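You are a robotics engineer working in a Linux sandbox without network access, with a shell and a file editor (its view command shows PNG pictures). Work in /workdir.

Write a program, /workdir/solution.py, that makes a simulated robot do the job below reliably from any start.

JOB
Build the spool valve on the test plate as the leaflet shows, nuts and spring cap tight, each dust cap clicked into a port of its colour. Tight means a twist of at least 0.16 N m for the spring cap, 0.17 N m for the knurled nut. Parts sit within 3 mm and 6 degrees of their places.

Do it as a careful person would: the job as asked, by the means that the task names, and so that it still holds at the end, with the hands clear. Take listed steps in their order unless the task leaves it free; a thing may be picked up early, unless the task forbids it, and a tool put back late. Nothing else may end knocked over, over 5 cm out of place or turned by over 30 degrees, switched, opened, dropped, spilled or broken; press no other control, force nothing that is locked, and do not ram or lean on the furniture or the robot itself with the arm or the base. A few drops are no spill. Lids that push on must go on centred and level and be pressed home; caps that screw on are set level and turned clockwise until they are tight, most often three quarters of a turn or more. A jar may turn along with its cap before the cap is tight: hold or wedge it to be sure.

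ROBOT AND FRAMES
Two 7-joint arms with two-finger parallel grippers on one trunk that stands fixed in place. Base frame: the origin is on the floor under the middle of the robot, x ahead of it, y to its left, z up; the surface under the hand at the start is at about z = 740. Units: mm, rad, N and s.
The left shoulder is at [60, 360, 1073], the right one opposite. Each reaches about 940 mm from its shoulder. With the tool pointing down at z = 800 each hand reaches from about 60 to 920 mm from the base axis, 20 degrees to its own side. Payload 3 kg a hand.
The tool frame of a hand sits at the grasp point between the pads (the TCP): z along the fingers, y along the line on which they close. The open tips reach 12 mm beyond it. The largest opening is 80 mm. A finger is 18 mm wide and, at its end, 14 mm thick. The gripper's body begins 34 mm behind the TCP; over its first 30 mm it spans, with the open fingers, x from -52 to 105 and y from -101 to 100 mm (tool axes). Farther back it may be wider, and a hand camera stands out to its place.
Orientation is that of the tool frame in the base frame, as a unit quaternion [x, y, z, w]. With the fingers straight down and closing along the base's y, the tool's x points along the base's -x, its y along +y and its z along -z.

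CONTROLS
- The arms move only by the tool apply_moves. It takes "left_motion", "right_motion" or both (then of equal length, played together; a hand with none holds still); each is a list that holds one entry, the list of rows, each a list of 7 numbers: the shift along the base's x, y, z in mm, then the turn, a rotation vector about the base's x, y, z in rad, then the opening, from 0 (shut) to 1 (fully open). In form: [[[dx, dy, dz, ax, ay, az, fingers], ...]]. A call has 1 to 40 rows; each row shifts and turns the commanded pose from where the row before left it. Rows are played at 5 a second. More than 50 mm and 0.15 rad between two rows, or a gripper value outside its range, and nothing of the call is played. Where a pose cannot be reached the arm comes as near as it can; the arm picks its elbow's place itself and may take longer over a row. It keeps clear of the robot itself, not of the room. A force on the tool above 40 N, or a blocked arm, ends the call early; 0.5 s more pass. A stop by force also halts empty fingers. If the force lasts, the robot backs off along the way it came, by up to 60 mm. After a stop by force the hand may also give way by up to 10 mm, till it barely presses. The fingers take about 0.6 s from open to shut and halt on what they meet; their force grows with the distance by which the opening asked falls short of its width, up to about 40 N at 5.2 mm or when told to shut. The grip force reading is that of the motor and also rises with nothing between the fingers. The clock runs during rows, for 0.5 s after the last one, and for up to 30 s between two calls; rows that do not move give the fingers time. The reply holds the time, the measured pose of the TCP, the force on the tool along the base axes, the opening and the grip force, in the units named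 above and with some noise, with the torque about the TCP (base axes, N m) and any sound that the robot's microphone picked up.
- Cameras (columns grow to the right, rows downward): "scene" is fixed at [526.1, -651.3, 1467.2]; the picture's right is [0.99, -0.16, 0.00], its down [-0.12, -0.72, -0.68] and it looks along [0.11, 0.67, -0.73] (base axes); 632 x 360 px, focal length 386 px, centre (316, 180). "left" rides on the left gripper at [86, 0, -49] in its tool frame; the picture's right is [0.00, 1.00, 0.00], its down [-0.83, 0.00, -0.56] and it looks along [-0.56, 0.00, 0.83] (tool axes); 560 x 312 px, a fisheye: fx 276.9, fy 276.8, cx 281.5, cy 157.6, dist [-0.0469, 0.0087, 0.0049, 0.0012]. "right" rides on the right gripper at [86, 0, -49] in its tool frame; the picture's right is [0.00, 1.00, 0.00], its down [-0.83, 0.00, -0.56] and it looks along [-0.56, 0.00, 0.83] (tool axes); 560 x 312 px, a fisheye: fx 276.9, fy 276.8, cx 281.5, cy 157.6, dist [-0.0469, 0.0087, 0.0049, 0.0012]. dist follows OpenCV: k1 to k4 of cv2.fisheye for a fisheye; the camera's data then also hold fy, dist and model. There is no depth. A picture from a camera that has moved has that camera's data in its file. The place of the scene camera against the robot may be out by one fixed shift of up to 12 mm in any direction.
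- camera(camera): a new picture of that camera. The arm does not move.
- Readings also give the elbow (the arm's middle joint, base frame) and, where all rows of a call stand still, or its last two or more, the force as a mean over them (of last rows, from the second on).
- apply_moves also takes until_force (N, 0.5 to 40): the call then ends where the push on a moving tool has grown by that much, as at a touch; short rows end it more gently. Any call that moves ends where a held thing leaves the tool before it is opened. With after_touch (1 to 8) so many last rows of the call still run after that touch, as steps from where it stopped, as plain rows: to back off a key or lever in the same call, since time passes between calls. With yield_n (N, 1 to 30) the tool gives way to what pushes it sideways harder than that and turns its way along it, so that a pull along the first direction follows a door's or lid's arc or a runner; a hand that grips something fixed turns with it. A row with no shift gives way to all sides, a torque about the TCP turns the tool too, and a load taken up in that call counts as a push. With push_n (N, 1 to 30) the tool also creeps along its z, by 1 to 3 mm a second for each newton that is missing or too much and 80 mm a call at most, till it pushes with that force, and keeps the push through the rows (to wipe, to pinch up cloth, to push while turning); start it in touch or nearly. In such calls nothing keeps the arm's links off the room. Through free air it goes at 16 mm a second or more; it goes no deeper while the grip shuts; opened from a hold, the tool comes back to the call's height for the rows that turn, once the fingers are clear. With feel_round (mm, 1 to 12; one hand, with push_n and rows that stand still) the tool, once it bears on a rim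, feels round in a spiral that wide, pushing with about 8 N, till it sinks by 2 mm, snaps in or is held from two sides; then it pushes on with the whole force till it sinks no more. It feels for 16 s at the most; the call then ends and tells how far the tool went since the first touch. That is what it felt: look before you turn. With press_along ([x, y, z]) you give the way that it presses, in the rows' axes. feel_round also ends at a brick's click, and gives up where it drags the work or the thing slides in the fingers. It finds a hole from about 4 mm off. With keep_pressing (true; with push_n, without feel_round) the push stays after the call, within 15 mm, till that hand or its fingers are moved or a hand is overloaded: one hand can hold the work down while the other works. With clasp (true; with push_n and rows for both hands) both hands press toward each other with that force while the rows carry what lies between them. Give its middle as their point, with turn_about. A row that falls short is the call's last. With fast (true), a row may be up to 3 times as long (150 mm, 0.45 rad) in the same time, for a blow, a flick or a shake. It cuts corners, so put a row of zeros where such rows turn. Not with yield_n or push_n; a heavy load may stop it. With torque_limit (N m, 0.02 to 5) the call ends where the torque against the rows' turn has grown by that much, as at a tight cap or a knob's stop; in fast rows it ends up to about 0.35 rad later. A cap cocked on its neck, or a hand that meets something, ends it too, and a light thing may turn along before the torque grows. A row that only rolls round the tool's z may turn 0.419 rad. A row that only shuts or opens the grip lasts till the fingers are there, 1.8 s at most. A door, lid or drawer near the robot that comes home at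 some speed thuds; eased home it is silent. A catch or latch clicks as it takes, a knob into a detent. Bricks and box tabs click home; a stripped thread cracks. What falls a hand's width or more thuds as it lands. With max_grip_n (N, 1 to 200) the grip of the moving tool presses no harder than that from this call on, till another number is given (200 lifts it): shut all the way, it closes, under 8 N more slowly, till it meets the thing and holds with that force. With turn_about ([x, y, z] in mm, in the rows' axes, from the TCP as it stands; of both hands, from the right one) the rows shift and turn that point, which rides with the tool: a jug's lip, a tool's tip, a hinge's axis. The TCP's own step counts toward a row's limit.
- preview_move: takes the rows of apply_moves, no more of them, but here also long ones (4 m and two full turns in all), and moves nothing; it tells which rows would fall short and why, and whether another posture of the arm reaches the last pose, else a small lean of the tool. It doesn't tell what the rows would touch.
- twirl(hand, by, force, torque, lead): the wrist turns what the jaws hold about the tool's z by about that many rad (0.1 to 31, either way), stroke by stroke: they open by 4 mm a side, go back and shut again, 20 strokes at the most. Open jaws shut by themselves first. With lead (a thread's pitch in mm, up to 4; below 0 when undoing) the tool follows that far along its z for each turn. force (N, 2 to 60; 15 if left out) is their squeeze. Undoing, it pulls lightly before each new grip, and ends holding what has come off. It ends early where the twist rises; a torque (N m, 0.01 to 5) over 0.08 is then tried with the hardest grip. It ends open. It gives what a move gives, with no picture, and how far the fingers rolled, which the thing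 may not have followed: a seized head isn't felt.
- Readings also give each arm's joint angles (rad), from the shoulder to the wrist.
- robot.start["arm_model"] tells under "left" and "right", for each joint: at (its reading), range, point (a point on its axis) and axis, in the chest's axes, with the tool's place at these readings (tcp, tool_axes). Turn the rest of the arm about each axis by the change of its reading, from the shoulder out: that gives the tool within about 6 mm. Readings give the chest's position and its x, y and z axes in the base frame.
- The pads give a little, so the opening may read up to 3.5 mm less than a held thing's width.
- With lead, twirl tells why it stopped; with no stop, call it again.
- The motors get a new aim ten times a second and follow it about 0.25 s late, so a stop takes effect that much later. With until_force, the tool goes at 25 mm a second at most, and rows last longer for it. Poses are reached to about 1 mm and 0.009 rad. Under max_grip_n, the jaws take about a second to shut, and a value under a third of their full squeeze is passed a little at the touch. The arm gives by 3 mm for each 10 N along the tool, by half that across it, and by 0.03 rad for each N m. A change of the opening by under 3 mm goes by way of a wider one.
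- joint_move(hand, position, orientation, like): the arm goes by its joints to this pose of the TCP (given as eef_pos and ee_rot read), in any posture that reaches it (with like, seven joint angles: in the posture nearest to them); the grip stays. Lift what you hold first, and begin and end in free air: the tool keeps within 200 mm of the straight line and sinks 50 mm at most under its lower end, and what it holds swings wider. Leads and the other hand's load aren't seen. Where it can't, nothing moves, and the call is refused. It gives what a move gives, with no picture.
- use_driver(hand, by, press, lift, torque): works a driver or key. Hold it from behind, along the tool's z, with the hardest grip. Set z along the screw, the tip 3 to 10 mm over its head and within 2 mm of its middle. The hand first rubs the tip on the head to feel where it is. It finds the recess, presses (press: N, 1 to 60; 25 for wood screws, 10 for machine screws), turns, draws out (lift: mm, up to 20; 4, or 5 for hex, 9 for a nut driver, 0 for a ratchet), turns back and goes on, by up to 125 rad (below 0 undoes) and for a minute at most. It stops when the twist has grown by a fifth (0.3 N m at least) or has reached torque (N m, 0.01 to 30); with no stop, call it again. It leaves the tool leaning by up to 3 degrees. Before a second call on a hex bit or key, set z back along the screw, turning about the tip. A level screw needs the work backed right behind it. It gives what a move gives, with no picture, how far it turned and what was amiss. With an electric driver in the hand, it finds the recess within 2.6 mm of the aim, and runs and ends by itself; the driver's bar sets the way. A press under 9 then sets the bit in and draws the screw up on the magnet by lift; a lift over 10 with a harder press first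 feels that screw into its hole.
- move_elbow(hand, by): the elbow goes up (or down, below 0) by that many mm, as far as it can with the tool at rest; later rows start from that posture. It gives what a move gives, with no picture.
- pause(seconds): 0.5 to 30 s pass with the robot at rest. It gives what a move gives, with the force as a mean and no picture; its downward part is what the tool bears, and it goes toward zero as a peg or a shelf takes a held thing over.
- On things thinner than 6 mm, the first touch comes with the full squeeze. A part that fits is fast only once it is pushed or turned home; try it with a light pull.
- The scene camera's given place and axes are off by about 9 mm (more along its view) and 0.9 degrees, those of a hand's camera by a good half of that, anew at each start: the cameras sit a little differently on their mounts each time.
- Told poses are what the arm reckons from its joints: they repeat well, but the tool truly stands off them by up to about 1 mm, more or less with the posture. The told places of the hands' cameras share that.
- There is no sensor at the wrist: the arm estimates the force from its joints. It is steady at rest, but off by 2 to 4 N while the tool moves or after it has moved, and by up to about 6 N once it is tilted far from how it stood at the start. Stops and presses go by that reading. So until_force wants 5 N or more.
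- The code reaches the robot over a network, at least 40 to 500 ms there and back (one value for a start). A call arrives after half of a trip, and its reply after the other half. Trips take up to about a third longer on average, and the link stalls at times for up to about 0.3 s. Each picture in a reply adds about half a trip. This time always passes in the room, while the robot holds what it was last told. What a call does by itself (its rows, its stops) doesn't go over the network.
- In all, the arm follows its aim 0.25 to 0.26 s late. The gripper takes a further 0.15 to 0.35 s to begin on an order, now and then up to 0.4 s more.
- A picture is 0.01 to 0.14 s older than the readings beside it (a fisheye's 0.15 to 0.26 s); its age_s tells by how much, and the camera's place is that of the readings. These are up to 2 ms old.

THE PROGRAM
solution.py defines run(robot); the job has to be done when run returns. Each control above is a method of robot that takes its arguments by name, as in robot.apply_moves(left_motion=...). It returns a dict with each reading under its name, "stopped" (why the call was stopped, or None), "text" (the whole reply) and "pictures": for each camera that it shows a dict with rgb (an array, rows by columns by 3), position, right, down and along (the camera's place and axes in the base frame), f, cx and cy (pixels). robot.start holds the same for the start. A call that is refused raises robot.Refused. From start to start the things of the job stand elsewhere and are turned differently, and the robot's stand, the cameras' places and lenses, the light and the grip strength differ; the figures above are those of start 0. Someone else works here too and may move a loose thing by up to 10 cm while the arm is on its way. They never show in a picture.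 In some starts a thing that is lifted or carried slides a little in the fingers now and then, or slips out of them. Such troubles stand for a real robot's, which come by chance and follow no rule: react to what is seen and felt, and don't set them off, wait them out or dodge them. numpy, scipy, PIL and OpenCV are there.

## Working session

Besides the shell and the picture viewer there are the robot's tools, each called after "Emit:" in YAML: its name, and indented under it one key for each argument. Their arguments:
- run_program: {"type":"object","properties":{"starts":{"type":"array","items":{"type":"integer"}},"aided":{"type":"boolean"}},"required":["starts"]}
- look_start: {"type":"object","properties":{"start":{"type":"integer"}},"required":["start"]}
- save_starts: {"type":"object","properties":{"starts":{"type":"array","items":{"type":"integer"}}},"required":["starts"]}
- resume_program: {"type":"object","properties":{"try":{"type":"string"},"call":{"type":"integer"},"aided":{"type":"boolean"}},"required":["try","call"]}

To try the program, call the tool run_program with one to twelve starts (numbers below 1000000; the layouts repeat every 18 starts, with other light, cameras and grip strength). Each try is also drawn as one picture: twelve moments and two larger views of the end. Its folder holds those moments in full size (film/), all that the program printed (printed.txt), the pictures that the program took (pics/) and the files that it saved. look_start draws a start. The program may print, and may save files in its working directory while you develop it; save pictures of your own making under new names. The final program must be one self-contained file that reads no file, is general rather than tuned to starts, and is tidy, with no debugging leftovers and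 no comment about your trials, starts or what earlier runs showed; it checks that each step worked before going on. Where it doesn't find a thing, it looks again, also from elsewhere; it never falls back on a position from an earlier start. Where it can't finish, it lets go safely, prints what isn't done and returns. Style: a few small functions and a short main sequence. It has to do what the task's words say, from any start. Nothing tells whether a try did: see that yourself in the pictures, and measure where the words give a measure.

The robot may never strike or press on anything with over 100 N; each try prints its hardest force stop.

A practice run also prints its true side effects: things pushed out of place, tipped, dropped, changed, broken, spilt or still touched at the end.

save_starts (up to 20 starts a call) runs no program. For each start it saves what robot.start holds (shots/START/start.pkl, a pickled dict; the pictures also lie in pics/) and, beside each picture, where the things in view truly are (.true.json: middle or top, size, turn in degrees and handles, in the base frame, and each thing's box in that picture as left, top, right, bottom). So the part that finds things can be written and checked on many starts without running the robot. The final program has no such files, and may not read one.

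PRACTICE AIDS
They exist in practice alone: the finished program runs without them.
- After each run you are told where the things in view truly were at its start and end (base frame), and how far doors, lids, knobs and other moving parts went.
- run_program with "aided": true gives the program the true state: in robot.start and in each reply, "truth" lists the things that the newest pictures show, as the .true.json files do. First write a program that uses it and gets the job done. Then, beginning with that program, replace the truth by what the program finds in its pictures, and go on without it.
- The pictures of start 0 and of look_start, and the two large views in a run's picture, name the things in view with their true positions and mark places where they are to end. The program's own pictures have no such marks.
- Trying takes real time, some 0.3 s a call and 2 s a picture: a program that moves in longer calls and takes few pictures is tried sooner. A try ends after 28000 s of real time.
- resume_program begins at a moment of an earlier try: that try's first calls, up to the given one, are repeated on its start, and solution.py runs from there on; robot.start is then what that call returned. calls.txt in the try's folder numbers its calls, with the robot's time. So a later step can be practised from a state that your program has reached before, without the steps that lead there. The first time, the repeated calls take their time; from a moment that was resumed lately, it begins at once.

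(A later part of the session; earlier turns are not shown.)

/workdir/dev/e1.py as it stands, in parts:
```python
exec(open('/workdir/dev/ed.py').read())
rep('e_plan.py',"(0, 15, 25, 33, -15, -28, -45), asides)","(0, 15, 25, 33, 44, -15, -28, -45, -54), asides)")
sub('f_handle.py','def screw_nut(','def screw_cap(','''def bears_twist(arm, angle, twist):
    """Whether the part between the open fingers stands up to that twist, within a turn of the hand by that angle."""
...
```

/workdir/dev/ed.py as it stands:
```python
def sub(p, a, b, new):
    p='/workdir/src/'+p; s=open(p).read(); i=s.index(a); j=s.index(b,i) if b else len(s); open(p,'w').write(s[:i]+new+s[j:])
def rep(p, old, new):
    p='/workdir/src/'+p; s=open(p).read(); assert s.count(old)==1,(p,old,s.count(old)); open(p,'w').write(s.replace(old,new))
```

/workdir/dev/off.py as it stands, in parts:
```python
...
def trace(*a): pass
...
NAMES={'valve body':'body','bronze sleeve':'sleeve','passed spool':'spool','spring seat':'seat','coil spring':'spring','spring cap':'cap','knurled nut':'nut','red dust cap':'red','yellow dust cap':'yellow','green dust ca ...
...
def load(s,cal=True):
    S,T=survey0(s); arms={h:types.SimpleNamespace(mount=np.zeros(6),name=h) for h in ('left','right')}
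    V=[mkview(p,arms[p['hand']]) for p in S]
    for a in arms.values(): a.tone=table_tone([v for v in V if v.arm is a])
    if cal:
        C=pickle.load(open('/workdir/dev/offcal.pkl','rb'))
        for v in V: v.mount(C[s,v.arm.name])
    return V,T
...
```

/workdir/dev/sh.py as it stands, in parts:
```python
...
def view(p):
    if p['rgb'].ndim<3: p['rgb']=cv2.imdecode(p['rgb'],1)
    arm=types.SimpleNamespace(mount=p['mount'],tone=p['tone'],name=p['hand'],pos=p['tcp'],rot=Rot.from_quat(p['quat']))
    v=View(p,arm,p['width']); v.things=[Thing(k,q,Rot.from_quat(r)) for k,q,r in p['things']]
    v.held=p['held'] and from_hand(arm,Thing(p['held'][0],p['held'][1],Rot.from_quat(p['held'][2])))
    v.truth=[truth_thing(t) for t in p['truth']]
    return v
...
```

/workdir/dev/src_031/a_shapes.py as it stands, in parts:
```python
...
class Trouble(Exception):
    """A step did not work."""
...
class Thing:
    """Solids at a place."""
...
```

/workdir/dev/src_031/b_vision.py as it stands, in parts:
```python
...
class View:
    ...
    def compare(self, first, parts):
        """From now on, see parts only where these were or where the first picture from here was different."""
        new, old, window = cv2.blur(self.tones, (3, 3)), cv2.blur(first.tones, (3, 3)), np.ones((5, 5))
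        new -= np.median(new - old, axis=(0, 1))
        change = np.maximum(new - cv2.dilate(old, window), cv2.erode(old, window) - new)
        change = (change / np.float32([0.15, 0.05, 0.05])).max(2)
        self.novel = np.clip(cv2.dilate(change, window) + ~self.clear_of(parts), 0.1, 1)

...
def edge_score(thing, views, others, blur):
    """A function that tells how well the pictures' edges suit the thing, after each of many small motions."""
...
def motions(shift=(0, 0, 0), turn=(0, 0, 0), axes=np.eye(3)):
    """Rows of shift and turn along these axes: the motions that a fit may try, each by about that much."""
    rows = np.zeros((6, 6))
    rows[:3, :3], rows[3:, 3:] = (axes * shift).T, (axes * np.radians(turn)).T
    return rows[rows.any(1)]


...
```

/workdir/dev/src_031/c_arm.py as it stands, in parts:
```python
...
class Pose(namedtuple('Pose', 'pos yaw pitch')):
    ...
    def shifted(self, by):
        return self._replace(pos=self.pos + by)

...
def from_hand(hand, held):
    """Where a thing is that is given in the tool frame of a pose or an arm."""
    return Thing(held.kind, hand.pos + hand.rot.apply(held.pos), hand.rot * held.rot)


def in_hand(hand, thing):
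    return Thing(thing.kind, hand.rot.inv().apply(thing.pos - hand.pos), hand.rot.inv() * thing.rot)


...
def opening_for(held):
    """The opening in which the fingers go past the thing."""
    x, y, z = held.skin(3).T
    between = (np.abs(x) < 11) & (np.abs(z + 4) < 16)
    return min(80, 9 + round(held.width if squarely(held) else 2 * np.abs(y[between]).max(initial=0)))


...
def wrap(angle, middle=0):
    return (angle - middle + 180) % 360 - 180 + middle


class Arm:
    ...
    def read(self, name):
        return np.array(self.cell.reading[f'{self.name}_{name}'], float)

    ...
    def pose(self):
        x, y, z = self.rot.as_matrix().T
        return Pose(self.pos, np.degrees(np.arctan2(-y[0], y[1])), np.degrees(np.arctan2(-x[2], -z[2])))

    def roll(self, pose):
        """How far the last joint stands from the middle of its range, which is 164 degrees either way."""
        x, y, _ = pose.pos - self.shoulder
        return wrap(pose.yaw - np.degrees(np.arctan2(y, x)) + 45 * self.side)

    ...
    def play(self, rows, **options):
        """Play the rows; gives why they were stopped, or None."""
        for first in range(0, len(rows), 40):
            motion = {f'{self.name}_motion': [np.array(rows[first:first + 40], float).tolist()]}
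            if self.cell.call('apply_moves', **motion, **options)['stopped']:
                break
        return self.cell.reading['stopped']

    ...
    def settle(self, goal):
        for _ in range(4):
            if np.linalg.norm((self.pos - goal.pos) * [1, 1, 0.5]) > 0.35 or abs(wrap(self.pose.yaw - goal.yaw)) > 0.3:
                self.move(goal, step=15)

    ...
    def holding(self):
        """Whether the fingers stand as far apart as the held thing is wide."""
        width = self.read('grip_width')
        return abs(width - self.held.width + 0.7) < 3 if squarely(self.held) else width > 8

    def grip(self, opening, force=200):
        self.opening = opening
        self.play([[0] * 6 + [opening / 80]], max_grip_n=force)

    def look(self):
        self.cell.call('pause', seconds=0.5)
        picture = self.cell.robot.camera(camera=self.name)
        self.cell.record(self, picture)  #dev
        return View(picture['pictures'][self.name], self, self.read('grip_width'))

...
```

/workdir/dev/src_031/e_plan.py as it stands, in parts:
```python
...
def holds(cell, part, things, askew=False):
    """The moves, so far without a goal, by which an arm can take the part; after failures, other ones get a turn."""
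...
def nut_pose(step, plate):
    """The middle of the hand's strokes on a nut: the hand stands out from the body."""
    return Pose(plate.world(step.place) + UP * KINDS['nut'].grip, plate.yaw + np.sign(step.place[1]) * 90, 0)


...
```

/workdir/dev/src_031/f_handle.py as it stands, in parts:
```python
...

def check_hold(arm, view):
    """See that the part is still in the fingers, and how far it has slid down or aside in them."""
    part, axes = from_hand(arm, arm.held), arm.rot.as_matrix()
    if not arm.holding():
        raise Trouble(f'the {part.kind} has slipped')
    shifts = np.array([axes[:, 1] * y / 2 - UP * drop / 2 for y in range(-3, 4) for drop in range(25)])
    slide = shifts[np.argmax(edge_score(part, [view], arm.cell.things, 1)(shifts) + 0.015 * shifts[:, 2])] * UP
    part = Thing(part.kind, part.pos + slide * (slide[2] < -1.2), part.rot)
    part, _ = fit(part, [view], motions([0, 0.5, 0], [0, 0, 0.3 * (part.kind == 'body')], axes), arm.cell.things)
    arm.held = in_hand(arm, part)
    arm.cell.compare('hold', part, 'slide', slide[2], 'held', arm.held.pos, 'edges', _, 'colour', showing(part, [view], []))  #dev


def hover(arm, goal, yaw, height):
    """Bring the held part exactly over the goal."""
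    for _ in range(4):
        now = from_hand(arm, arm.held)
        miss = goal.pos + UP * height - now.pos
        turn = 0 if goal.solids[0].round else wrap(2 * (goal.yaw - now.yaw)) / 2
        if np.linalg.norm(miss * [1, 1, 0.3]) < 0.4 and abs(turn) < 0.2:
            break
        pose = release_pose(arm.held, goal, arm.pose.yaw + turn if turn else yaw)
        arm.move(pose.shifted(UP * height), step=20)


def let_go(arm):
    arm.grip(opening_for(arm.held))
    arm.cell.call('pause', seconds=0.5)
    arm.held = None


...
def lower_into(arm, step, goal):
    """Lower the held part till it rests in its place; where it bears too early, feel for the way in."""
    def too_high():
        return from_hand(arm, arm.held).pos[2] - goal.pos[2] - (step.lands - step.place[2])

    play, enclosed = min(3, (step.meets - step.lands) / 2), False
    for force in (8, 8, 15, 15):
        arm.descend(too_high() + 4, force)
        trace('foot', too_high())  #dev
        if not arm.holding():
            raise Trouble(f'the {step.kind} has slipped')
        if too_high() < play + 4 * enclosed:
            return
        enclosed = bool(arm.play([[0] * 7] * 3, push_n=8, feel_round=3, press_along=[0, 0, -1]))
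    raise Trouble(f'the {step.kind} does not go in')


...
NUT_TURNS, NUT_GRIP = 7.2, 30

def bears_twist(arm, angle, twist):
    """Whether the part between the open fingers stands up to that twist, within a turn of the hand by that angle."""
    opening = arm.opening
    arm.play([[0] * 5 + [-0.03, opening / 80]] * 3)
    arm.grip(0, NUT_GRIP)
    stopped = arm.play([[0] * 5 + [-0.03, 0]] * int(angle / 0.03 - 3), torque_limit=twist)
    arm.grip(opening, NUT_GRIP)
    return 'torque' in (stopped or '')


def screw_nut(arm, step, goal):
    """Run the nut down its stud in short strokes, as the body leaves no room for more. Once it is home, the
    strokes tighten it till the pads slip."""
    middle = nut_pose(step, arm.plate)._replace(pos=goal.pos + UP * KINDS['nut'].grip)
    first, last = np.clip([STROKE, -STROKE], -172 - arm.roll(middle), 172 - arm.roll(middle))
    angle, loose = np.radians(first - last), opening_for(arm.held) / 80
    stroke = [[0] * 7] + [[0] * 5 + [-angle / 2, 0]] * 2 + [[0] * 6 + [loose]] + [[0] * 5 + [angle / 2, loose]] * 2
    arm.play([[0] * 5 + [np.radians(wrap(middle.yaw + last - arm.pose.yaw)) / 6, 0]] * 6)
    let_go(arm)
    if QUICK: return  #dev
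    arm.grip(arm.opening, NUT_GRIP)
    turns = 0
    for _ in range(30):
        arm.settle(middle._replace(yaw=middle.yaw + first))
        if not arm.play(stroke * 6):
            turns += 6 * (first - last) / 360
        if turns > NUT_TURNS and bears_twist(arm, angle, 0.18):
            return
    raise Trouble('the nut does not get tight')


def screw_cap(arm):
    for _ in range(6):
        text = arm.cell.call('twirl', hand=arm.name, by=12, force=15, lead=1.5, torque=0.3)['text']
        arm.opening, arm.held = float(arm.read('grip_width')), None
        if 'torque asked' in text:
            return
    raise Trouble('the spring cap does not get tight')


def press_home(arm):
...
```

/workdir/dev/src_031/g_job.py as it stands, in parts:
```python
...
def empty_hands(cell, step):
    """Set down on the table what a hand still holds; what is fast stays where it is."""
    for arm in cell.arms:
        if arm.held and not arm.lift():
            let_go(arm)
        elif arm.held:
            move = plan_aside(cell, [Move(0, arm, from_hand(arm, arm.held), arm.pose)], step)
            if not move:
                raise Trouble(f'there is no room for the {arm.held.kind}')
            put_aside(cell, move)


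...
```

```bash
cd /workdir && python3 - <<'EOF'
exec(open('/workdir/dev/ed.py').read())
sub('f_handle.py','def check_hold(arm, view):','def hover(', '''def slid_down(arm, part, view):
    """The held part where the picture has it if it slid straight down at most, and how well its edges suit."""
    axes, things = arm.rot.as_matrix(), arm.cell.things
    shifts = np.array([axes[:, 1] * y / 2 - UP * drop / 2 for y in range(-3, 4) for drop in range(25)])
    slide = shifts[np.argmax(edge_score(part, [view], things, 1)(shifts) + 0.015 * shifts[:, 2])] * UP
    part = Thing(part.kind, part.pos + slide * (slide[2] < -1.2), part.rot)
    return fit(part, [view], motions([0, 0.5, 0], [0, 0, 0.3 * (part.kind == 'body')], axes), things)


def slid_anyhow(arm, part, view):
    """The same, if it may have slid any way along the pads and swung between them."""
    axes, things, lever = arm.rot.as_matrix(), arm.cell.things, part.middle - arm.pos
    grid = np.array(list(itertools.product(range(-14, 15), range(-22, 3), range(-12, 13, 3 if part.height > 60 else 12))))
    turns = Rot.from_rotvec(np.outer(np.radians(grid[:, 2]), axes[:, 1]))
    shifts = grid[:, :2] @ [np.cross(axes[:, 1], UP), UP] + turns.apply(lever) - lever
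    k = np.argmax(edge_score(part, [view], things, 1.2)(shifts, turns.as_matrix()) - 0.002 * np.abs(grid).sum(1))
    part = Thing(part.kind, part.middle + shifts[k] + turns[k].apply(part.pos - part.middle), turns[k] * part.rot)
    return fit(part, [view], motions([0.7, 0.5, 0.7], [0, 1, 0], axes), things)


def check_hold(arm, view):
    """See how the part lies in the fingers now; gives whether it can be put in like that."""
    part = from_hand(arm, arm.held)
    (near, edges), (far, better) = slid_down(arm, part, view), slid_anyhow(arm, part, view)
    astray = edges < 0.36 and better > edges + 0.12 and np.linalg.norm(far.middle - part.middle) > 4.5
    arm.held = in_hand(arm, far if astray else near)
    arm.cell.compare('hold', far if astray else near, 'astray', astray, 'near', near.middle - part.middle, edges, 'far', far.middle - part.middle, better)  #dev
    return not astray


''')
rep('f_handle.py','''    check_hold(arm, view)
    goal = aim_at''','''    if not (arm.holding() and check_hold(arm, view)):
        raise Trouble(f'the {step.kind} has slipped')
    goal = aim_at''')
rep('f_handle.py','for force in (8, 8, 15, 15):','for force in (8, 8, 15, 15, 15):')
rep('g_job.py','''        elif arm.held:
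            move = plan_aside''','''        elif arm.held:
            check_hold(arm, arm.look())
            move = plan_aside''')
sub('f_handle.py','def bears_twist(','def screw_cap(','''def bears_twist(arm, angle, twist):
    """Whether the part between the open fingers stands up to that twist, within a turn of the hand by that angle."""
    opening = arm.opening
    arm.play([[0] * 5 + [-0.03, opening / 80]] * 3)
    arm.grip(0, NUT_GRIP)
    stopped = arm.play([[0] * 5 + [-0.03, 0]] * int(angle / 0.03 - 3), torque_limit=twist)
    arm.grip(opening, NUT_GRIP)
    return 'torque' in (stopped or '')


def six_strokes(arm, angle, width):
    """Turn the part between the open fingers by that angle, six times over; gives by how many turns for certain."""
    opening = arm.opening
    forth, back = [[0] * 5 + [-angle / 2, 0]] * 2, [[0] * 5 + [angle / 2, opening / 80]] * 2
    arm.grip(0, NUT_GRIP)
    there = abs(arm.read('grip_width') - width) < 3
    done = there and not arm.play(([[0] * 7] + forth + [[0] * 6 + [opening / 80]] + back) * 6)
    arm.grip(opening, NUT_GRIP)
    if not there:
        raise Trouble('the nut has come off its stud')
    return done * 3 * angle / np.pi


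def screw_nut(arm, step, goal):
    """Run the nut down its stud in short strokes, as the body leaves no room for more. Once it is home, the
    strokes tighten it till the pads slip."""
    middle = nut_pose(step, arm.plate)._replace(pos=goal.pos + UP * KINDS['nut'].grip)
    first, last = np.clip([STROKE, -STROKE], -172 - arm.roll(middle), 172 - arm.roll(middle))
    angle, width, turns = np.radians(first - last), arm.held.width, 0
    arm.play([[0] * 5 + [np.radians(wrap(middle.yaw + last - arm.pose.yaw)) / 6, 0]] * 6)
    let_go(arm)
    if QUICK: return  #dev
    for _ in range(30):
        arm.settle(middle._replace(yaw=middle.yaw + first))
        turns += six_strokes(arm, angle, width)
        if turns > NUT_TURNS and bears_twist(arm, angle, 0.18):
            return
    raise Trouble('the nut does not get tight')


''')
EOF
cat > dev/h4.py <<'EOF'
import sys,re,os,collections; args=sys.argv[1:]; sys.argv=['x']
exec(open('/workdir/dev/sh.py').read().split("if __name__")[0])
for f in ('d_cell','e_plan','f_handle'): exec(open(f'/workdir/src/{f}.py').read())
H=pickle.load(open('/workdir/dev/holds.pkl','rb')); rng=np.random.default_rng(int(args[0])); out=[]
for p in H[int(args[0])::2]:
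    v=view(p); part=v.held; axes=v.arm.rot.as_matrix(); arm=v.arm
    T=[t for t in p['truth'] if NAMES[t['name']]==part.kind]
    if not T: continue
    t=min(T,key=lambda t:np.linalg.norm(t['centre']-part.middle)); c=np.array(t['centre'])
    B=np.c_[np.cross(axes[:,1],UP),axes[:,1],UP]; note=[]
    arm.cell=types.SimpleNamespace(things=v.things,compare=lambda *a: note.append(a))
    for k in range(3):
        d=np.array([rng.uniform(-10,10),0,-rng.uniform(0,12)])*(k>0)
        if k and np.linalg.norm(c-part.middle)>4: break
        arm.held=in_hand(arm,Thing(part.kind,part.pos-B@d,part.rot)); ok=check_hold(arm,v)
        e=(from_hand(arm,arm.held).middle-c)@B; out.append((p['src'],part.kind,k>0,d,ok,e,note[-1][6],note[-1][9],note[-1][8]@B))
    p['rgb']=None
pickle.dump(out,open(f'/workdir/dev/h4_{args[0]}.pkl','wb'))
EOF
(OMP_NUM_THREADS=1 python3 dev/h4.py 0 & OMP_NUM_THREADS=1 python3 dev/h4.py 1; wait); cat > dev/h5.py <<'EOF'
import pickle,numpy as np
np.set_printoptions(precision=1,suppress=True,linewidth=200)
O=pickle.load(open('/workdir/dev/h4_0.pkl','rb'))+pickle.load(open('/workdir/dev/h4_1.pkl','rb'))
for o in O:
    if not o[2] and (not o[4] or np.linalg.norm(o[5])>3.5): print(o[0],o[1],o[4],o[5],round(o[6],2),round(o[7],2))
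for k in 'body nut sleeve spool seat spring cap yellow'.split():
    s=k+': '
    for lo,hi in ((0,2),(2,4),(4,6),(6,10)):
        A=[o for o in O if o[2] and o[1]==k and lo<=abs(o[3][0])<hi]
        bad=[o for o in A if not o[4]]
        s+=f' |x|{lo}-{hi}: {len(bad)}/{len(A)} flagged (err>5: {sum(np.linalg.norm(o[5])>5 for o in bad)});'
    print(s)
EOF
python3 dev/h5.py
```

```text
022_start13 110 nut True [-1.3 -0.3 -3.6] 0.0 0.59
022_start5 76 nut True [ 4.2 -0.   9.5] 0.0 0.0
023_start26 69 spool False [-0.7  3.2 -1.2] 0.19 0.38
024_start103 52 nut False [0.2 0.2 1.3] 0.22 0.55
032_start200 57 spool False [-0.4  0.3  0.2] 0.23 0.44
032_start202 67 cap False [-0.8 -1.  -0.9] 0.21 0.44
body:  |x|0-2: 6/20 flagged (err>5: 0); |x|2-4: 7/13 flagged (err>5: 0); |x|4-6: 26/27 flagged (err>5: 0); |x|6-10: 34/34 flagged (err>5: 0);
nut:  |x|0-2: 0/30 flagged (err>5: 0); |x|2-4: 1/39 flagged (err>5: 0); |x|4-6: 7/32 flagged (err>5: 0); |x|6-10: 28/65 flagged (err>5: 0);
sleeve:  |x|0-2: 0/15 flagged (err>5: 0); |x|2-4: 0/23 flagged (err>5: 0); |x|4-6: 0/21 flagged (err>5: 0); |x|6-10: 9/31 flagged (err>5: 0);
spool:  |x|0-2: 0/16 flagged (err>5: 0); |x|2-4: 7/15 flagged (err>5: 0); |x|4-6: 14/18 flagged (err>5: 0); |x|6-10: 29/29 flagged (err>5: 1);
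seat:  |x|0-2: 0/17 flagged (err>5: 0); |x|2-4: 2/20 flagged (err>5: 0); |x|4-6: 0/12 flagged (err>5: 0); |x|6-10: 12/27 flagged (err>5: 0);
spring:  |x|0-2: 1/14 flagged (err>5: 1); |x|2-4: 1/13 flagged (err>5: 1); |x|4-6: 2/17 flagged (err>5: 1); |x|6-10: 5/30 flagged (err>5: 0);
cap:  |x|0-2: 0/14 flagged (err>5: 0); |x|2-4: 12/21 flagged (err>5: 1); |x|4-6: 12/14 flagged (err>5: 0); |x|6-10: 21/25 flagged (err>5: 3);
yellow:  |x|0-2: 0/31 flagged (err>5: 0); |x|2-4: 0/28 flagged (err>5: 0); |x|4-6: 3/21 flagged (err>5: 2); |x|6-10: 17/60 flagged (err>5: 6);
```

```bash
cd /workdir && cat > dev/h6.py <<'EOF'
import pickle,numpy as np
np.set_printoptions(precision=1,suppress=True,linewidth=200)
O=pickle.load(open('/workdir/dev/h4_0.pkl','rb'))+pickle.load(open('/workdir/dev/h4_1.pkl','rb'))
for name,rule in (('cur',lambda e,b,d:e<0.36 and b>e+.12 and np.linalg.norm(d)>4.5),
                  ('g12 d5.5',lambda e,b,d:b>e+.12 and np.linalg.norm(d)>5.5),
                  ('g10 d6',lambda e,b,d:b>e+.10 and np.linalg.norm(d)>6),
                  ('g12 x5',lambda e,b,d:b>e+.12 and (abs(d[0])>5 or d[2]<-12)),
                  ('g08 x',lambda e,b,d:b>e+.08 and (not -3<d[0]<6 or d[2]<-12)),
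                  ('r x',lambda e,b,d:b>e*1.2 and (not -3<d[0]<6 or d[2]<-12)),
                  ):
    print(name,'real flagged',[(o[0],o[1]) for o in O if not o[2] and rule(*o[6:])])
    for k in 'body nut sleeve spool seat spring cap yellow'.split():
        s=f'   {k:7}'
        for lo,hi in ((-10,-6),(-6,-3),(-3,3),(3,6),(6,10)):
            A=[o for o in O if o[2] and o[1]==k and lo<=o[3][0]<hi]
            s+=f' {lo}..{hi}: {sum(rule(*o[6:]) for o in A):2}/{len(A):2};'
        print(s)
EOF
python3 dev/h6.py
```

```text
cur real flagged [('023_start26 69', 'spool'), ('024_start103 52', 'nut'), ('032_start200 57', 'spool'), ('032_start202 67', 'cap')]
   body    -10..-6: 18/18; -6..-3: 16/17; -3..3:  9/29; 3..6: 14/14; 6..10: 16/16;
   nut     -10..-6: 10/31; -6..-3:  2/23; -3..3:  1/56; 3..6:  5/22; 6..10: 18/34;
   sleeve  -10..-6:  8/15; -6..-3:  0/11; -3..3:  0/24; 3..6:  0/24; 6..10:  1/16;
   spool   -10..-6: 11/11; -6..-3: 11/13; -3..3:  3/24; 3..6:  7/12; 6..10: 18/18;
   seat    -10..-6:  3/13; -6..-3:  0/14; -3..3:  0/24; 3..6:  2/11; 6..10:  9/14;
   spring  -10..-6:  2/14; -6..-3:  3/12; -3..3:  1/18; 3..6:  0/14; 6..10:  3/16;
   cap     -10..-6:  8/ 8; -6..-3:  8/ 9; -3..3:  2/23; 3..6: 14/17; 6..10: 13/17;
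   yellow  -10..-6: 11/28; -6..-3:  3/19; -3..3:  0/51; 3..6:  0/10; 6..10:  6/32;
g12 d5.5 real flagged [('023_start26 69', 'spool'), ('024_start103 52', 'nut'), ('032_start200 57', 'spool'), ('032_start202 67', 'cap')]
   body    -10..-6: 17/18; -6..-3: 14/17; -3..3:  8/29; 3..6: 13/14; 6..10: 16/16;
   nut     -10..-6: 27/31; -6..-3:  6/23; -3..3:  3/56; 3..6: 16/22; 6..10: 30/34;
   sleeve  -10..-6: 13/15; -6..-3:  5/11; -3..3:  8/24; 3..6: 17/24; 6..10: 15/16;
   spool   -10..-6: 11/11; -6..-3: 12/13; -3..3:  3/24; 3..6:  5/12; 6..10: 18/18;
   seat    -10..-6:  9/13; -6..-3:  1/14; -3..3:  2/24; 3..6: 11/11; 6..10: 13/14;
   spring  -10..-6:  2/14; -6..-3:  3/12; -3..3:  2/18; 3..6:  1/14; 6..10: 11/16;
   cap     -10..-6:  8/ 8; -6..-3:  6/ 9; -3..3:  3/23; 3..6: 13/17; 6..10: 13/17;
   yellow  -10..-6: 15/28; -6..-3:  4/19; -3..3:  0/51; 3..6:  1/10; 6..10: 31/32;
g10 d6 real flagged [('023_start26 69', 'spool'), ('024_start103 52', 'nut'), ('032_start200 57', 'spool'), ('032_start202 67', 'cap')]
   body    -10..-6: 17/18; -6..-3: 12/17; -3..3:  7/29; 3..6:  9/14; 6..10: 16/16;
   nut     -10..-6: 29/31; -6..-3:  8/23; -3..3:  4/56; 3..6: 15/22; 6..10: 30/34;
   sleeve  -10..-6: 13/15; -6..-3:  6/11; -3..3:  9/24; 3..6: 18/24; 6..10: 16/16;
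   spool   -10..-6: 11/11; -6..-3: 12/13; -3..3:  3/24; 3..6:  6/12; 6..10: 18/18;
   seat    -10..-6:  8/13; -6..-3:  1/14; -3..3:  1/24; 3..6: 11/11; 6..10: 13/14;
   spring  -10..-6:  2/14; -6..-3:  3/12; -3..3:  3/18; 3..6:  3/14; 6..10: 12/16;
   cap     -10..-6:  8/ 8; -6..-3:  6/ 9; -3..3:  5/23; 3..6: 11/17; 6..10: 14/17;
   yellow  -10..-6: 16/28; -6..-3:  4/19; -3..3:  0/51; 3..6:  2/10; 6..10: 32/32;
g12 x5 real flagged [('023_start26 69', 'spool'), ('024_start103 52', 'nut'), ('032_start200 57', 'spool'), ('032_start202 67', 'cap')]
   body    -10..-6: 18/18; -6..-3:  7/17; -3..3:  1/29; 3..6: 12/14; 6..10: 16/16;
   nut     -10..-6: 23/31; -6..-3:  4/23; -3..3:  0/56; 3..6: 11/22; 6..10: 32/34;
   sleeve  -10..-6:  8/15; -6..-3:  4/11; -3..3:  2/24; 3..6: 13/24; 6..10: 15/16;
   spool   -10..-6: 11/11; -6..-3:  5/13; -3..3:  1/24; 3..6:  4/12; 6..10: 18/18;
   seat    -10..-6:  7/13; -6..-3:  0/14; -3..3:  1/24; 3..6: 10/11; 6..10: 13/14;
   spring  -10..-6:  2/14; -6..-3:  3/12; -3..3:  1/18; 3..6:  1/14; 6..10: 10/16;
   cap     -10..-6:  8/ 8; -6..-3:  2/ 9; -3..3:  0/23; 3..6:  2/17; 6..10: 12/17;
   yellow  -10..-6: 15/28; -6..-3:  4/19; -3..3:  0/51; 3..6:  0/10; 6..10: 31/32;
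g08 x real flagged [('023_start26 69', 'spool'), ('024_start103 52', 'nut'), ('032_start200 57', 'spool'), ('032_start202 67', 'cap')]
   body    -10..-6: 18/18; -6..-3: 17/17; -3..3:  1/29; 3..6:  4/14; 6..10: 14/16;
   nut     -10..-6: 30/31; -6..-3: 10/23; -3..3:  0/56; 3..6:  7/22; 6..10: 31/34;
   sleeve  -10..-6: 14/15; -6..-3:  6/11; -3..3:  2/24; 3..6: 13/24; 6..10: 13/16;
   spool   -10..-6: 11/11; -6..-3: 13/13; -3..3:  1/24; 3..6:  1/12; 6..10: 18/18;
   seat    -10..-6:  9/13; -6..-3:  1/14; -3..3:  0/24; 3..6:  9/11; 6..10: 13/14;
   spring  -10..-6:  4/14; -6..-3:  5/12; -3..3:  2/18; 3..6:  2/14; 6..10: 11/16;
   cap     -10..-6:  8/ 8; -6..-3:  9/ 9; -3..3:  3/23; 3..6:  1/17; 6..10: 12/17;
   yellow  -10..-6: 20/28; -6..-3:  5/19; -3..3:  0/51; 3..6:  1/10; 6..10: 31/32;
r x real flagged [('023_start26 69', 'spool'), ('024_start103 52', 'nut'), ('032_start200 57', 'spool'), ('032_start202 67', 'cap')]
   body    -10..-6: 18/18; -6..-3: 17/17; -3..3:  1/29; 3..6:  4/14; 6..10: 14/16;
   nut     -10..-6: 29/31; -6..-3:  7/23; -3..3:  0/56; 3..6:  7/22; 6..10: 30/34;
   sleeve  -10..-6: 14/15; -6..-3:  5/11; -3..3:  2/24; 3..6: 11/24; 6..10: 13/16;
   spool   -10..-6: 11/11; -6..-3: 13/13; -3..3:  1/24; 3..6:  1/12; 6..10: 18/18;
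   seat    -10..-6:  9/13; -6..-3:  1/14; -3..3:  0/24; 3..6:  9/11; 6..10: 13/14;
   spring  -10..-6:  3/14; -6..-3:  5/12; -3..3:  1/18; 3..6:  2/14; 6..10: 11/16;
   cap     -10..-6:  8/ 8; -6..-3:  9/ 9; -3..3:  3/23; 3..6:  1/17; 6..10: 12/17;
   yellow  -10..-6: 16/28; -6..-3:  4/19; -3..3:  0/51; 3..6:  0/10; 6..10: 31/32;
```

```bash
cd /workdir && python3 - <<'EOF'
exec(open('/workdir/dev/ed.py').read())
rep('f_handle.py','''    grid = np.array(list(itertools.product(range(-14, 15), range(-22, 3), range(-12, 13, 3 if part.height > 60 else 12))))
''','''    swings = range(-12, 13, 3) if part.height > 60 else [0]
    grid = np.array(list(itertools.product(range(-14, 15), range(-22, 3), swings)))
''')
rep('f_handle.py','astray = edges < 0.36 and better > edges + 0.12 and np.linalg.norm(far.middle - part.middle) > 4.5','astray = better > edges + 0.12 and np.linalg.norm(far.middle - part.middle) > 5.5')
EOF
(OMP_NUM_THREADS=1 python3 dev/h4.py 0 & OMP_NUM_THREADS=1 python3 dev/h4.py 1; wait); python3 dev/h5.py
cat > dev/x5.py <<'EOF'
_pick = pick; XR = np.random.default_rng(5)
def pick(cell, move):
    _pick(cell, move); arm = move.arm
    if cell.failures == 0 and move.part.upright and XR.random() < 0.6:
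        held = arm.held; a = XR.uniform(-1.4, 1.4); r = XR.uniform(4, 12 if held.height < 60 else 16)
        d = np.cross(arm.rot.as_matrix()[:, 1], UP) * np.clip(r * np.sin(a), -9, 9) + UP * min(r * np.cos(a), 7 if held.height < 30 else 16)
        arm.grip(opening_for(held)); arm.settle(arm.pose.shifted(d)); arm.grip(0)
        trace('OFFSET', held.kind, round(np.clip(r * np.sin(a), -9, 9), 1), round(d[2], 1), arm.read('grip_width'))
EOF
python3 dev/build.py dev/x5.py
```

```text
022_start13 110 nut True [-1.3 -0.3 -3.6] 0.0 0.59
022_start5 76 nut True [ 4.2 -0.   9.5] 0.0 0.0
023_start26 69 spool False [-0.7  3.2 -1.2] 0.19 0.38
024_start103 52 nut False [0.2 0.2 1.3] 0.22 0.55
032_start200 57 spool False [-0.4  0.3  0.2] 0.23 0.44
032_start202 67 cap False [-0.8 -1.  -0.9] 0.21 0.44
body:  |x|0-2: 5/20 flagged (err>5: 0); |x|2-4: 6/13 flagged (err>5: 0); |x|4-6: 24/27 flagged (err>5: 0); |x|6-10: 33/34 flagged (err>5: 0);
nut:  |x|0-2: 0/30 flagged (err>5: 0); |x|2-4: 6/39 flagged (err>5: 1); |x|4-6: 19/32 flagged (err>5: 0); |x|6-10: 57/65 flagged (err>5: 3);
sleeve:  |x|0-2: 3/15 flagged (err>5: 0); |x|2-4: 13/23 flagged (err>5: 1); |x|4-6: 14/21 flagged (err>5: 2); |x|6-10: 28/31 flagged (err>5: 2);
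spool:  |x|0-2: 1/16 flagged (err>5: 0); |x|2-4: 6/15 flagged (err>5: 0); |x|4-6: 13/18 flagged (err>5: 0); |x|6-10: 29/29 flagged (err>5: 1);
seat:  |x|0-2: 2/17 flagged (err>5: 0); |x|2-4: 7/20 flagged (err>5: 0); |x|4-6: 5/12 flagged (err>5: 1); |x|6-10: 22/27 flagged (err>5: 2);
spring:  |x|0-2: 2/14 flagged (err>5: 1); |x|2-4: 1/13 flagged (err>5: 1); |x|4-6: 2/17 flagged (err>5: 1); |x|6-10: 13/30 flagged (err>5: 1);
cap:  |x|0-2: 1/14 flagged (err>5: 0); |x|2-4: 10/21 flagged (err>5: 1); |x|4-6: 11/14 flagged (err>5: 0); |x|6-10: 21/25 flagged (err>5: 3);
yellow:  |x|0-2: 0/31 flagged (err>5: 0); |x|2-4: 1/28 flagged (err>5: 0); |x|4-6: 4/21 flagged (err>5: 2); |x|6-10: 46/60 flagged (err>5: 8);
1574 lines
```

Emit:
run_program:
  starts: [123,124,125,126,127,128]
  aided: true

```text
start 123: the program ran to its end; ended at 2424 s after 1300 calls; force stops 0; side effects: none; picture: runs/034_start123/film.png
truly, at the start (base frame, mm): valve body middle [854.0, -3.0, 779.0], turned -54.0 degrees; bronze sleeve middle [560.0, 143.0, 784.0], turned 58.0 degrees; passed spool middle [691.0, 135.0, 790.0], turned -105.0 degrees; spring seat middle [824.0, 175.0, 750.0], turned 129.0 degrees; coil spring middle [642.0, 71.0, 753.0], turned 10.0 degrees; spring cap middle [855.0, -279.0, 775.0], turned 8.0 degrees; knurled nut middle [598.0, -337.0, 748.0], turned 177.0 degrees; knurled nut middle [662.0, -215.0, 748.0], turned -136.0 degrees; red dust cap middle [685.0, -262.0, 751.0], turned 26.0 degrees; yellow dust cap middle [845.0, -156.0, 751.0], turned 121.0 degrees; yellow dust cap middle [576.0, -282.0, 751.0], turned 44.0 degrees; green dust cap middle [640.0, -40.0, 751.0], turned 39.0 degrees; plug holder middle [715.0, -378.0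, 750.0], turned -91.0 degrees
truly, at the end (base frame, mm): valve body middle [751.0, -79.0, 804.0], turned -90.0 degrees; spring cap middle [751.0, -79.0, 868.0], turned 45.0 degrees; knurled nut middle [751.0, -138.0, 783.0], turned 19.0 degrees; knurled nut middle [751.0, -22.0, 783.0], turned -145.0 degrees; red dust cap middle [681.0, -5.0, 767.0], turned 12.0 degrees; yellow dust cap middle [681.0, -105.0, 767.0], turned 112.0 degrees; yellow dust cap middle [681.0, -55.0, 767.0], turned 111.0 degrees; green dust cap middle [681.0, -155.0, 767.0], turned 112.0 degrees; plug holder middle [715.0, -378.0, 750.0], turned -91.0 degrees
Mishap: the nut has slipped.
Mishap: the sleeve does not go in.
Mishap: the sleeve is not where it was.
Mishap: the spool does not come along.
Mishap: the left arm did not get to [750. -80. 972.]: stopped in row 11 (left hand): the held thing left the tool; the commanded pose is now the measured one.
Mishap: the cap has slipped.
Mishap: the yellow does not come along.
Mishap: the green does not come along.
The valve is built.

start 124: the program ran to its end; ended at 1642 s after 864 calls; force stops 0; side effects: none; picture: runs/034_start124/film.png
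truly, at the start (base frame, mm): valve body middle [652.0, 368.0, 779.0], turned 26.0 degrees; bronze sleeve middle [562.0, 201.0, 784.0], turned 142.0 degrees; passed spool middle [722.0, 244.0, 790.0], turned -109.0 degrees; spring seat middle [695.0, 190.0, 750.0], turned -87.0 degrees; coil spring middle [540.0, 84.0, 753.0], turned -63.0 degrees; spring cap middle [455.0, -350.0, 775.0], turned -20.0 degrees; knurled nut middle [553.0, -205.0, 748.0], turned -99.0 degrees; knurled nut middle [577.0, -31.0, 748.0], turned 5.0 degrees; red dust cap middle [676.0, -189.0, 751.0], turned -67.0 degrees; yellow dust cap middle [834.0, -271.0, 751.0], turned -79.0 degrees; yellow dust cap middle [834.0, -200.0, 751.0], turned 36.0 degrees; green dust cap middle [618.0, -460.0, 751.0], turned 103.0 degrees; plug holder middle [611.0, -305.0, 750.0], turned -90.0 degrees; leaflet middle [972.0, -36.0, 873.0], turned -92.0 degrees
truly, at the end (base frame, mm): valve body middle [701.0, -29.0, 804.0], turned -90.0 degrees; spring cap middle [701.0, -29.0, 868.0], turned 10.0 degrees; knurled nut middle [701.0, 28.0, 783.0], turned -23.0 degrees; knurled nut middle [701.0, -88.0, 783.0], turned -116.0 degrees; red dust cap middle [631.0, 45.0, 767.0], turned -53.0 degrees; yellow dust cap middle [631.0, -5.0, 767.0], turned -88.0 degrees; yellow dust cap middle [631.0, -55.0, 767.0], turned 73.0 degrees; green dust cap middle [485.0, -60.0, 750.0], turned 166.0 degrees; plug holder middle [611.0, -305.0, 750.0], turned -90.0 degrees
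Mishap: the spool does not go in.
Mishap: the spool has slipped.
Mishap: the green dust cap does not click in.
Mishap: the green is not where it was.
Mishap: the left arm did not get to [481. -72. 836.]: None.
Mishap: the left arm did not get to [481. -72. 836.]: None.
Mishap: the left arm did not get to [483. -63. 837.]: None.
Mishap: the left arm did not get to [482. -66. 840.]: None.
Mishap: the left arm did not get to [481. -72. 836.]: None.
Mishap: the left arm did not get to [482. -69. 842.]: None.
Mishap: the left arm did not get to [482. -69. 842.]: None.
Mishap: the left arm did not get to [483. -63. 837.]: None.
Stopped, as the green could not be put in. Not done: green.

start 125: the program ran to its end; ended at 2071 s after 1100 calls; force stops 0; side effects: none; picture: runs/034_start125/film.png
truly, at the start (base frame, mm): valve body middle [686.0, 178.0, 779.0], turned -8.0 degrees; bronze sleeve middle [436.0, -66.0, 784.0], turned -167.0 degrees; passed spool middle [674.0, 275.0, 790.0], turned -89.0 degrees; spring seat middle [493.0, 0.0, 750.0], turned 95.0 degrees; coil spring middle [580.0, 214.0, 753.0], turned -50.0 degrees; spring cap middle [500.0, -120.0, 775.0], turned -9.0 degrees; knurled nut middle [380.0, -126.0, 748.0], turned -73.0 degrees; knurled nut middle [531.0, -227.0, 748.0], turned -90.0 degrees; red dust cap middle [775.0, -287.0, 751.0], turned -119.0 degrees; yellow dust cap middle [703.0, -127.0, 751.0], turned -179.0 degrees; yellow dust cap middle [715.0, -219.0, 751.0], turned 138.0 degrees; green dust cap middle [656.0, -403.0, 751.0], turned -78.0 degrees; plug holder middle [561.0, -355.0, 750.0], turned -90.0 degrees
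truly, at the end (base frame, mm): valve body middle [651.0, -80.0, 804.0], turned 90.0 degrees; spring cap middle [651.0, -80.0, 868.0], turned -9.0 degrees; knurled nut middle [651.0, -22.0, 783.0], turned -44.0 degrees; knurled nut middle [651.0, -138.0, 783.0], turned 83.0 degrees; red dust cap middle [581.0, -5.0, 767.0], turned -79.0 degrees; yellow dust cap middle [581.0, -105.0, 767.0], turned 76.0 degrees; yellow dust cap middle [581.0, -55.0, 767.0], turned -103.0 degrees; green dust cap middle [581.0, -155.0, 767.0], turned -31.0 degrees; plug holder middle [561.0, -355.0, 750.0], turned -90.0 degrees
Mishap: the spool has slipped.
Mishap: the seat has slipped.
Mishap: the yellow dust cap does not click in.
Mishap: the yellow is not where it was.
Mishap: the green dust cap does not click in.
Mishap: the green has slipped.
The valve is built.

start 126: the program ran to its end; ended at 1856 s after 961 calls; force stops 0; side effects: none; picture: runs/034_start126/film.png
truly, at the start (base frame, mm): valve body middle [733.0, 188.0, 779.0], turned 119.0 degrees; bronze sleeve middle [547.0, 187.0, 784.0], turned 90.0 degrees; passed spool middle [635.0, 191.0, 790.0], turned -74.0 degrees; spring seat middle [765.0, 2.0, 750.0], turned 171.0 degrees; coil spring middle [463.0, -40.0, 753.0], turned -114.0 degrees; spring cap middle [717.0, -289.0, 775.0], turned -52.0 degrees; knurled nut middle [647.0, -223.0, 748.0], turned 160.0 degrees; knurled nut middle [461.0, -223.0, 748.0], turned 9.0 degrees; red dust cap middle [686.0, -380.0, 751.0], turned -99.0 degrees; yellow dust cap middle [724.0, -87.0, 751.0], turned -162.0 degrees; yellow dust cap middle [728.0, -226.0, 751.0], turned 34.0 degrees; green dust cap middle [649.0, -286.0,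 751.0], turned -171.0 degrees; plug holder middle [561.0, -305.0, 750.0], turned -90.0 degrees; leaflet middle [934.0, 65.0, 873.0], turned -80.0 degrees
truly, at the end (base frame, mm): valve body middle [651.0, -30.0, 804.0], turned 90.0 degrees; spring cap middle [651.0, -30.0, 868.0], turned -30.0 degrees; knurled nut middle [651.0, 28.0, 783.0], turned 160.0 degrees; knurled nut middle [651.0, -88.0, 783.0], turned -147.0 degrees; red dust cap middle [581.0, 45.0, 767.0], turned -54.0 degrees; yellow dust cap middle [581.0, -55.0, 767.0], turned 109.0 degrees; yellow dust cap middle [581.0, -5.0, 767.0], turned -146.0 degrees; green dust cap middle [581.0, -105.0, 767.0], turned -157.0 degrees; plug holder middle [561.0, -305.0, 750.0], turned -90.0 degrees
Mishap: the spool has slipped.
Mishap: the seat has slipped.
Mishap: the right arm did not get to [582.  -5. 806.]: stopped in row 24 (right hand): the held thing left the tool; the commanded pose is now the measured one.
Mishap: the green has slipped.
The valve is built.

start 127: the program ran to its end; ended at 1857 s after 969 calls; force stops 1, the hardest at 40 N; side effects: none; picture: runs/034_start127/film.png
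truly, at the start (base frame, mm): valve body middle [741.0, 303.0, 779.0], turned -55.0 degrees; bronze sleeve middle [681.0, 172.0, 784.0], turned 171.0 degrees; passed spool middle [487.0, 310.0, 790.0], turned -115.0 degrees; spring seat middle [773.0, 137.0, 750.0], turned -170.0 degrees; coil spring middle [556.0, 359.0, 753.0], turned -40.0 degrees; spring cap middle [703.0, -149.0, 775.0], turned -166.0 degrees; knurled nut middle [752.0, -22.0, 748.0], turned -160.0 degrees; knurled nut middle [387.0, -133.0, 748.0], turned -140.0 degrees; red dust cap middle [631.0, -336.0, 751.0], turned -180.0 degrees; yellow dust cap middle [462.0, 113.0, 751.0], turned -88.0 degrees; yellow dust cap middle [733.0, -297.0, 751.0], turned -90.0 degrees; green dust cap middle [590.0, -127.0, 751.0], turned -81.0 degrees; plug holder middle [561.0, -255.0, 750.0], turned -90.0 degrees; leaflet middle [919.0, -50.0, 873.0], turned -88.0 degrees
truly, at the end (base frame, mm): valve body middle [650.0, 20.0, 804.0], turned -90.0 degrees; spring cap middle [650.0, 20.0, 868.0], turned -151.0 degrees; knurled nut middle [651.0, 78.0, 783.0], turned -104.0 degrees; knurled nut middle [651.0, -38.0, 783.0], turned 49.0 degrees; red dust cap middle [581.0, 95.0, 767.0], turned -97.0 degrees; yellow dust cap middle [581.0, 45.0, 767.0], turned -49.0 degrees; yellow dust cap middle [581.0, -5.0, 767.0], turned -83.0 degrees; green dust cap middle [581.0, -55.0, 767.0], turned -41.0 degrees; plug holder middle [561.0, -255.0, 750.0], turned -90.0 degrees
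Mishap: the spool has slipped.
Mishap: the seat has slipped.
Mishap: the fingers did not shut on the seat.
Mishap: the green dust cap does not click in.
Mishap: the fingers did not shut on the green.
The valve is built.

start 128: the program ran to its end; ended at 1959 s after 967 calls; force stops 0; side effects: none; picture: runs/034_start128/film.png
truly, at the start (base frame, mm): valve body middle [685.0, 189.0, 779.0], turned -43.0 degrees; bronze sleeve middle [770.0, 35.0, 784.0], turned 6.0 degrees; passed spool middle [444.0, 274.0, 790.0], turned -114.0 degrees; spring seat middle [538.0, -131.0, 750.0], turned -31.0 degrees; coil spring middle [654.0, 320.0, 753.0], turned -125.0 degrees; spring cap middle [721.0, -195.0, 775.0], turned -6.0 degrees; knurled nut middle [401.0, -94.0, 748.0], turned 42.0 degrees; knurled nut middle [414.0, -299.0, 748.0], turned 71.0 degrees; red dust cap middle [643.0, -391.0, 751.0], turned -15.0 degrees; yellow dust cap middle [667.0, -146.0, 751.0], turned -139.0 degrees; yellow dust cap middle [483.0, -82.0, 751.0], turned -87.0 degrees; green dust cap middle [508.0, -247.0, 751.0], turned 140.0 degrees; plug holder middle [561.0, -305.0, 750.0], turned -90.0 degrees
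truly, at the end (base frame, mm): valve body middle [651.0, -30.0, 804.0], turned -89.0 degrees; spring cap middle [651.0, -30.0, 868.0], turned 8.0 degrees; knurled nut middle [651.0, -88.0, 783.0], turned 25.0 degrees; knurled nut middle [651.0, 28.0, 783.0], turned 95.0 degrees; red dust cap middle [581.0, 45.0, 767.0], turned 31.0 degrees; yellow dust cap middle [581.0, -55.0, 767.0], turned 123.0 degrees; yellow dust cap middle [581.0, -5.0, 767.0], turned -43.0 degrees; green dust cap middle [581.0, -105.0, 767.0], turned -139.0 degrees; plug holder middle [561.0, -305.0, 750.0], turned -90.0 degrees
Mishap: the sleeve has slipped.
Mishap: the spool does not come along.
Mishap: the yellow dust cap does not click in.
Mishap: the right arm did not get to [442. -32. 786.]: stopped in row 27 (right hand): the held thing left the tool; the commanded pose is now the measured one.
Mishap: the green has slipped.
The valve is built.
```

```bash
cd /workdir; ls; ls runs | tail -20; wc -l src/*.py
```

```text
dev
pics
runs
shots
solution.py
src
start0
031_start201
031_start202
031_start203
031_start204
031_start205
031_start206
031_start207
031_start208
031_start209
031_start210
031_start211
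032_start200
032_start202
033_start202
034_start123
034_start124
034_start125
034_start126
034_start127
034_start128
  184 src/a_shapes.py
  339 src/b_vision.py
  252 src/c_arm.py
  193 src/d_cell.py
  200 src/e_plan.py
  258 src/f_handle.py
  102 src/g_job.py
 1528 total
```

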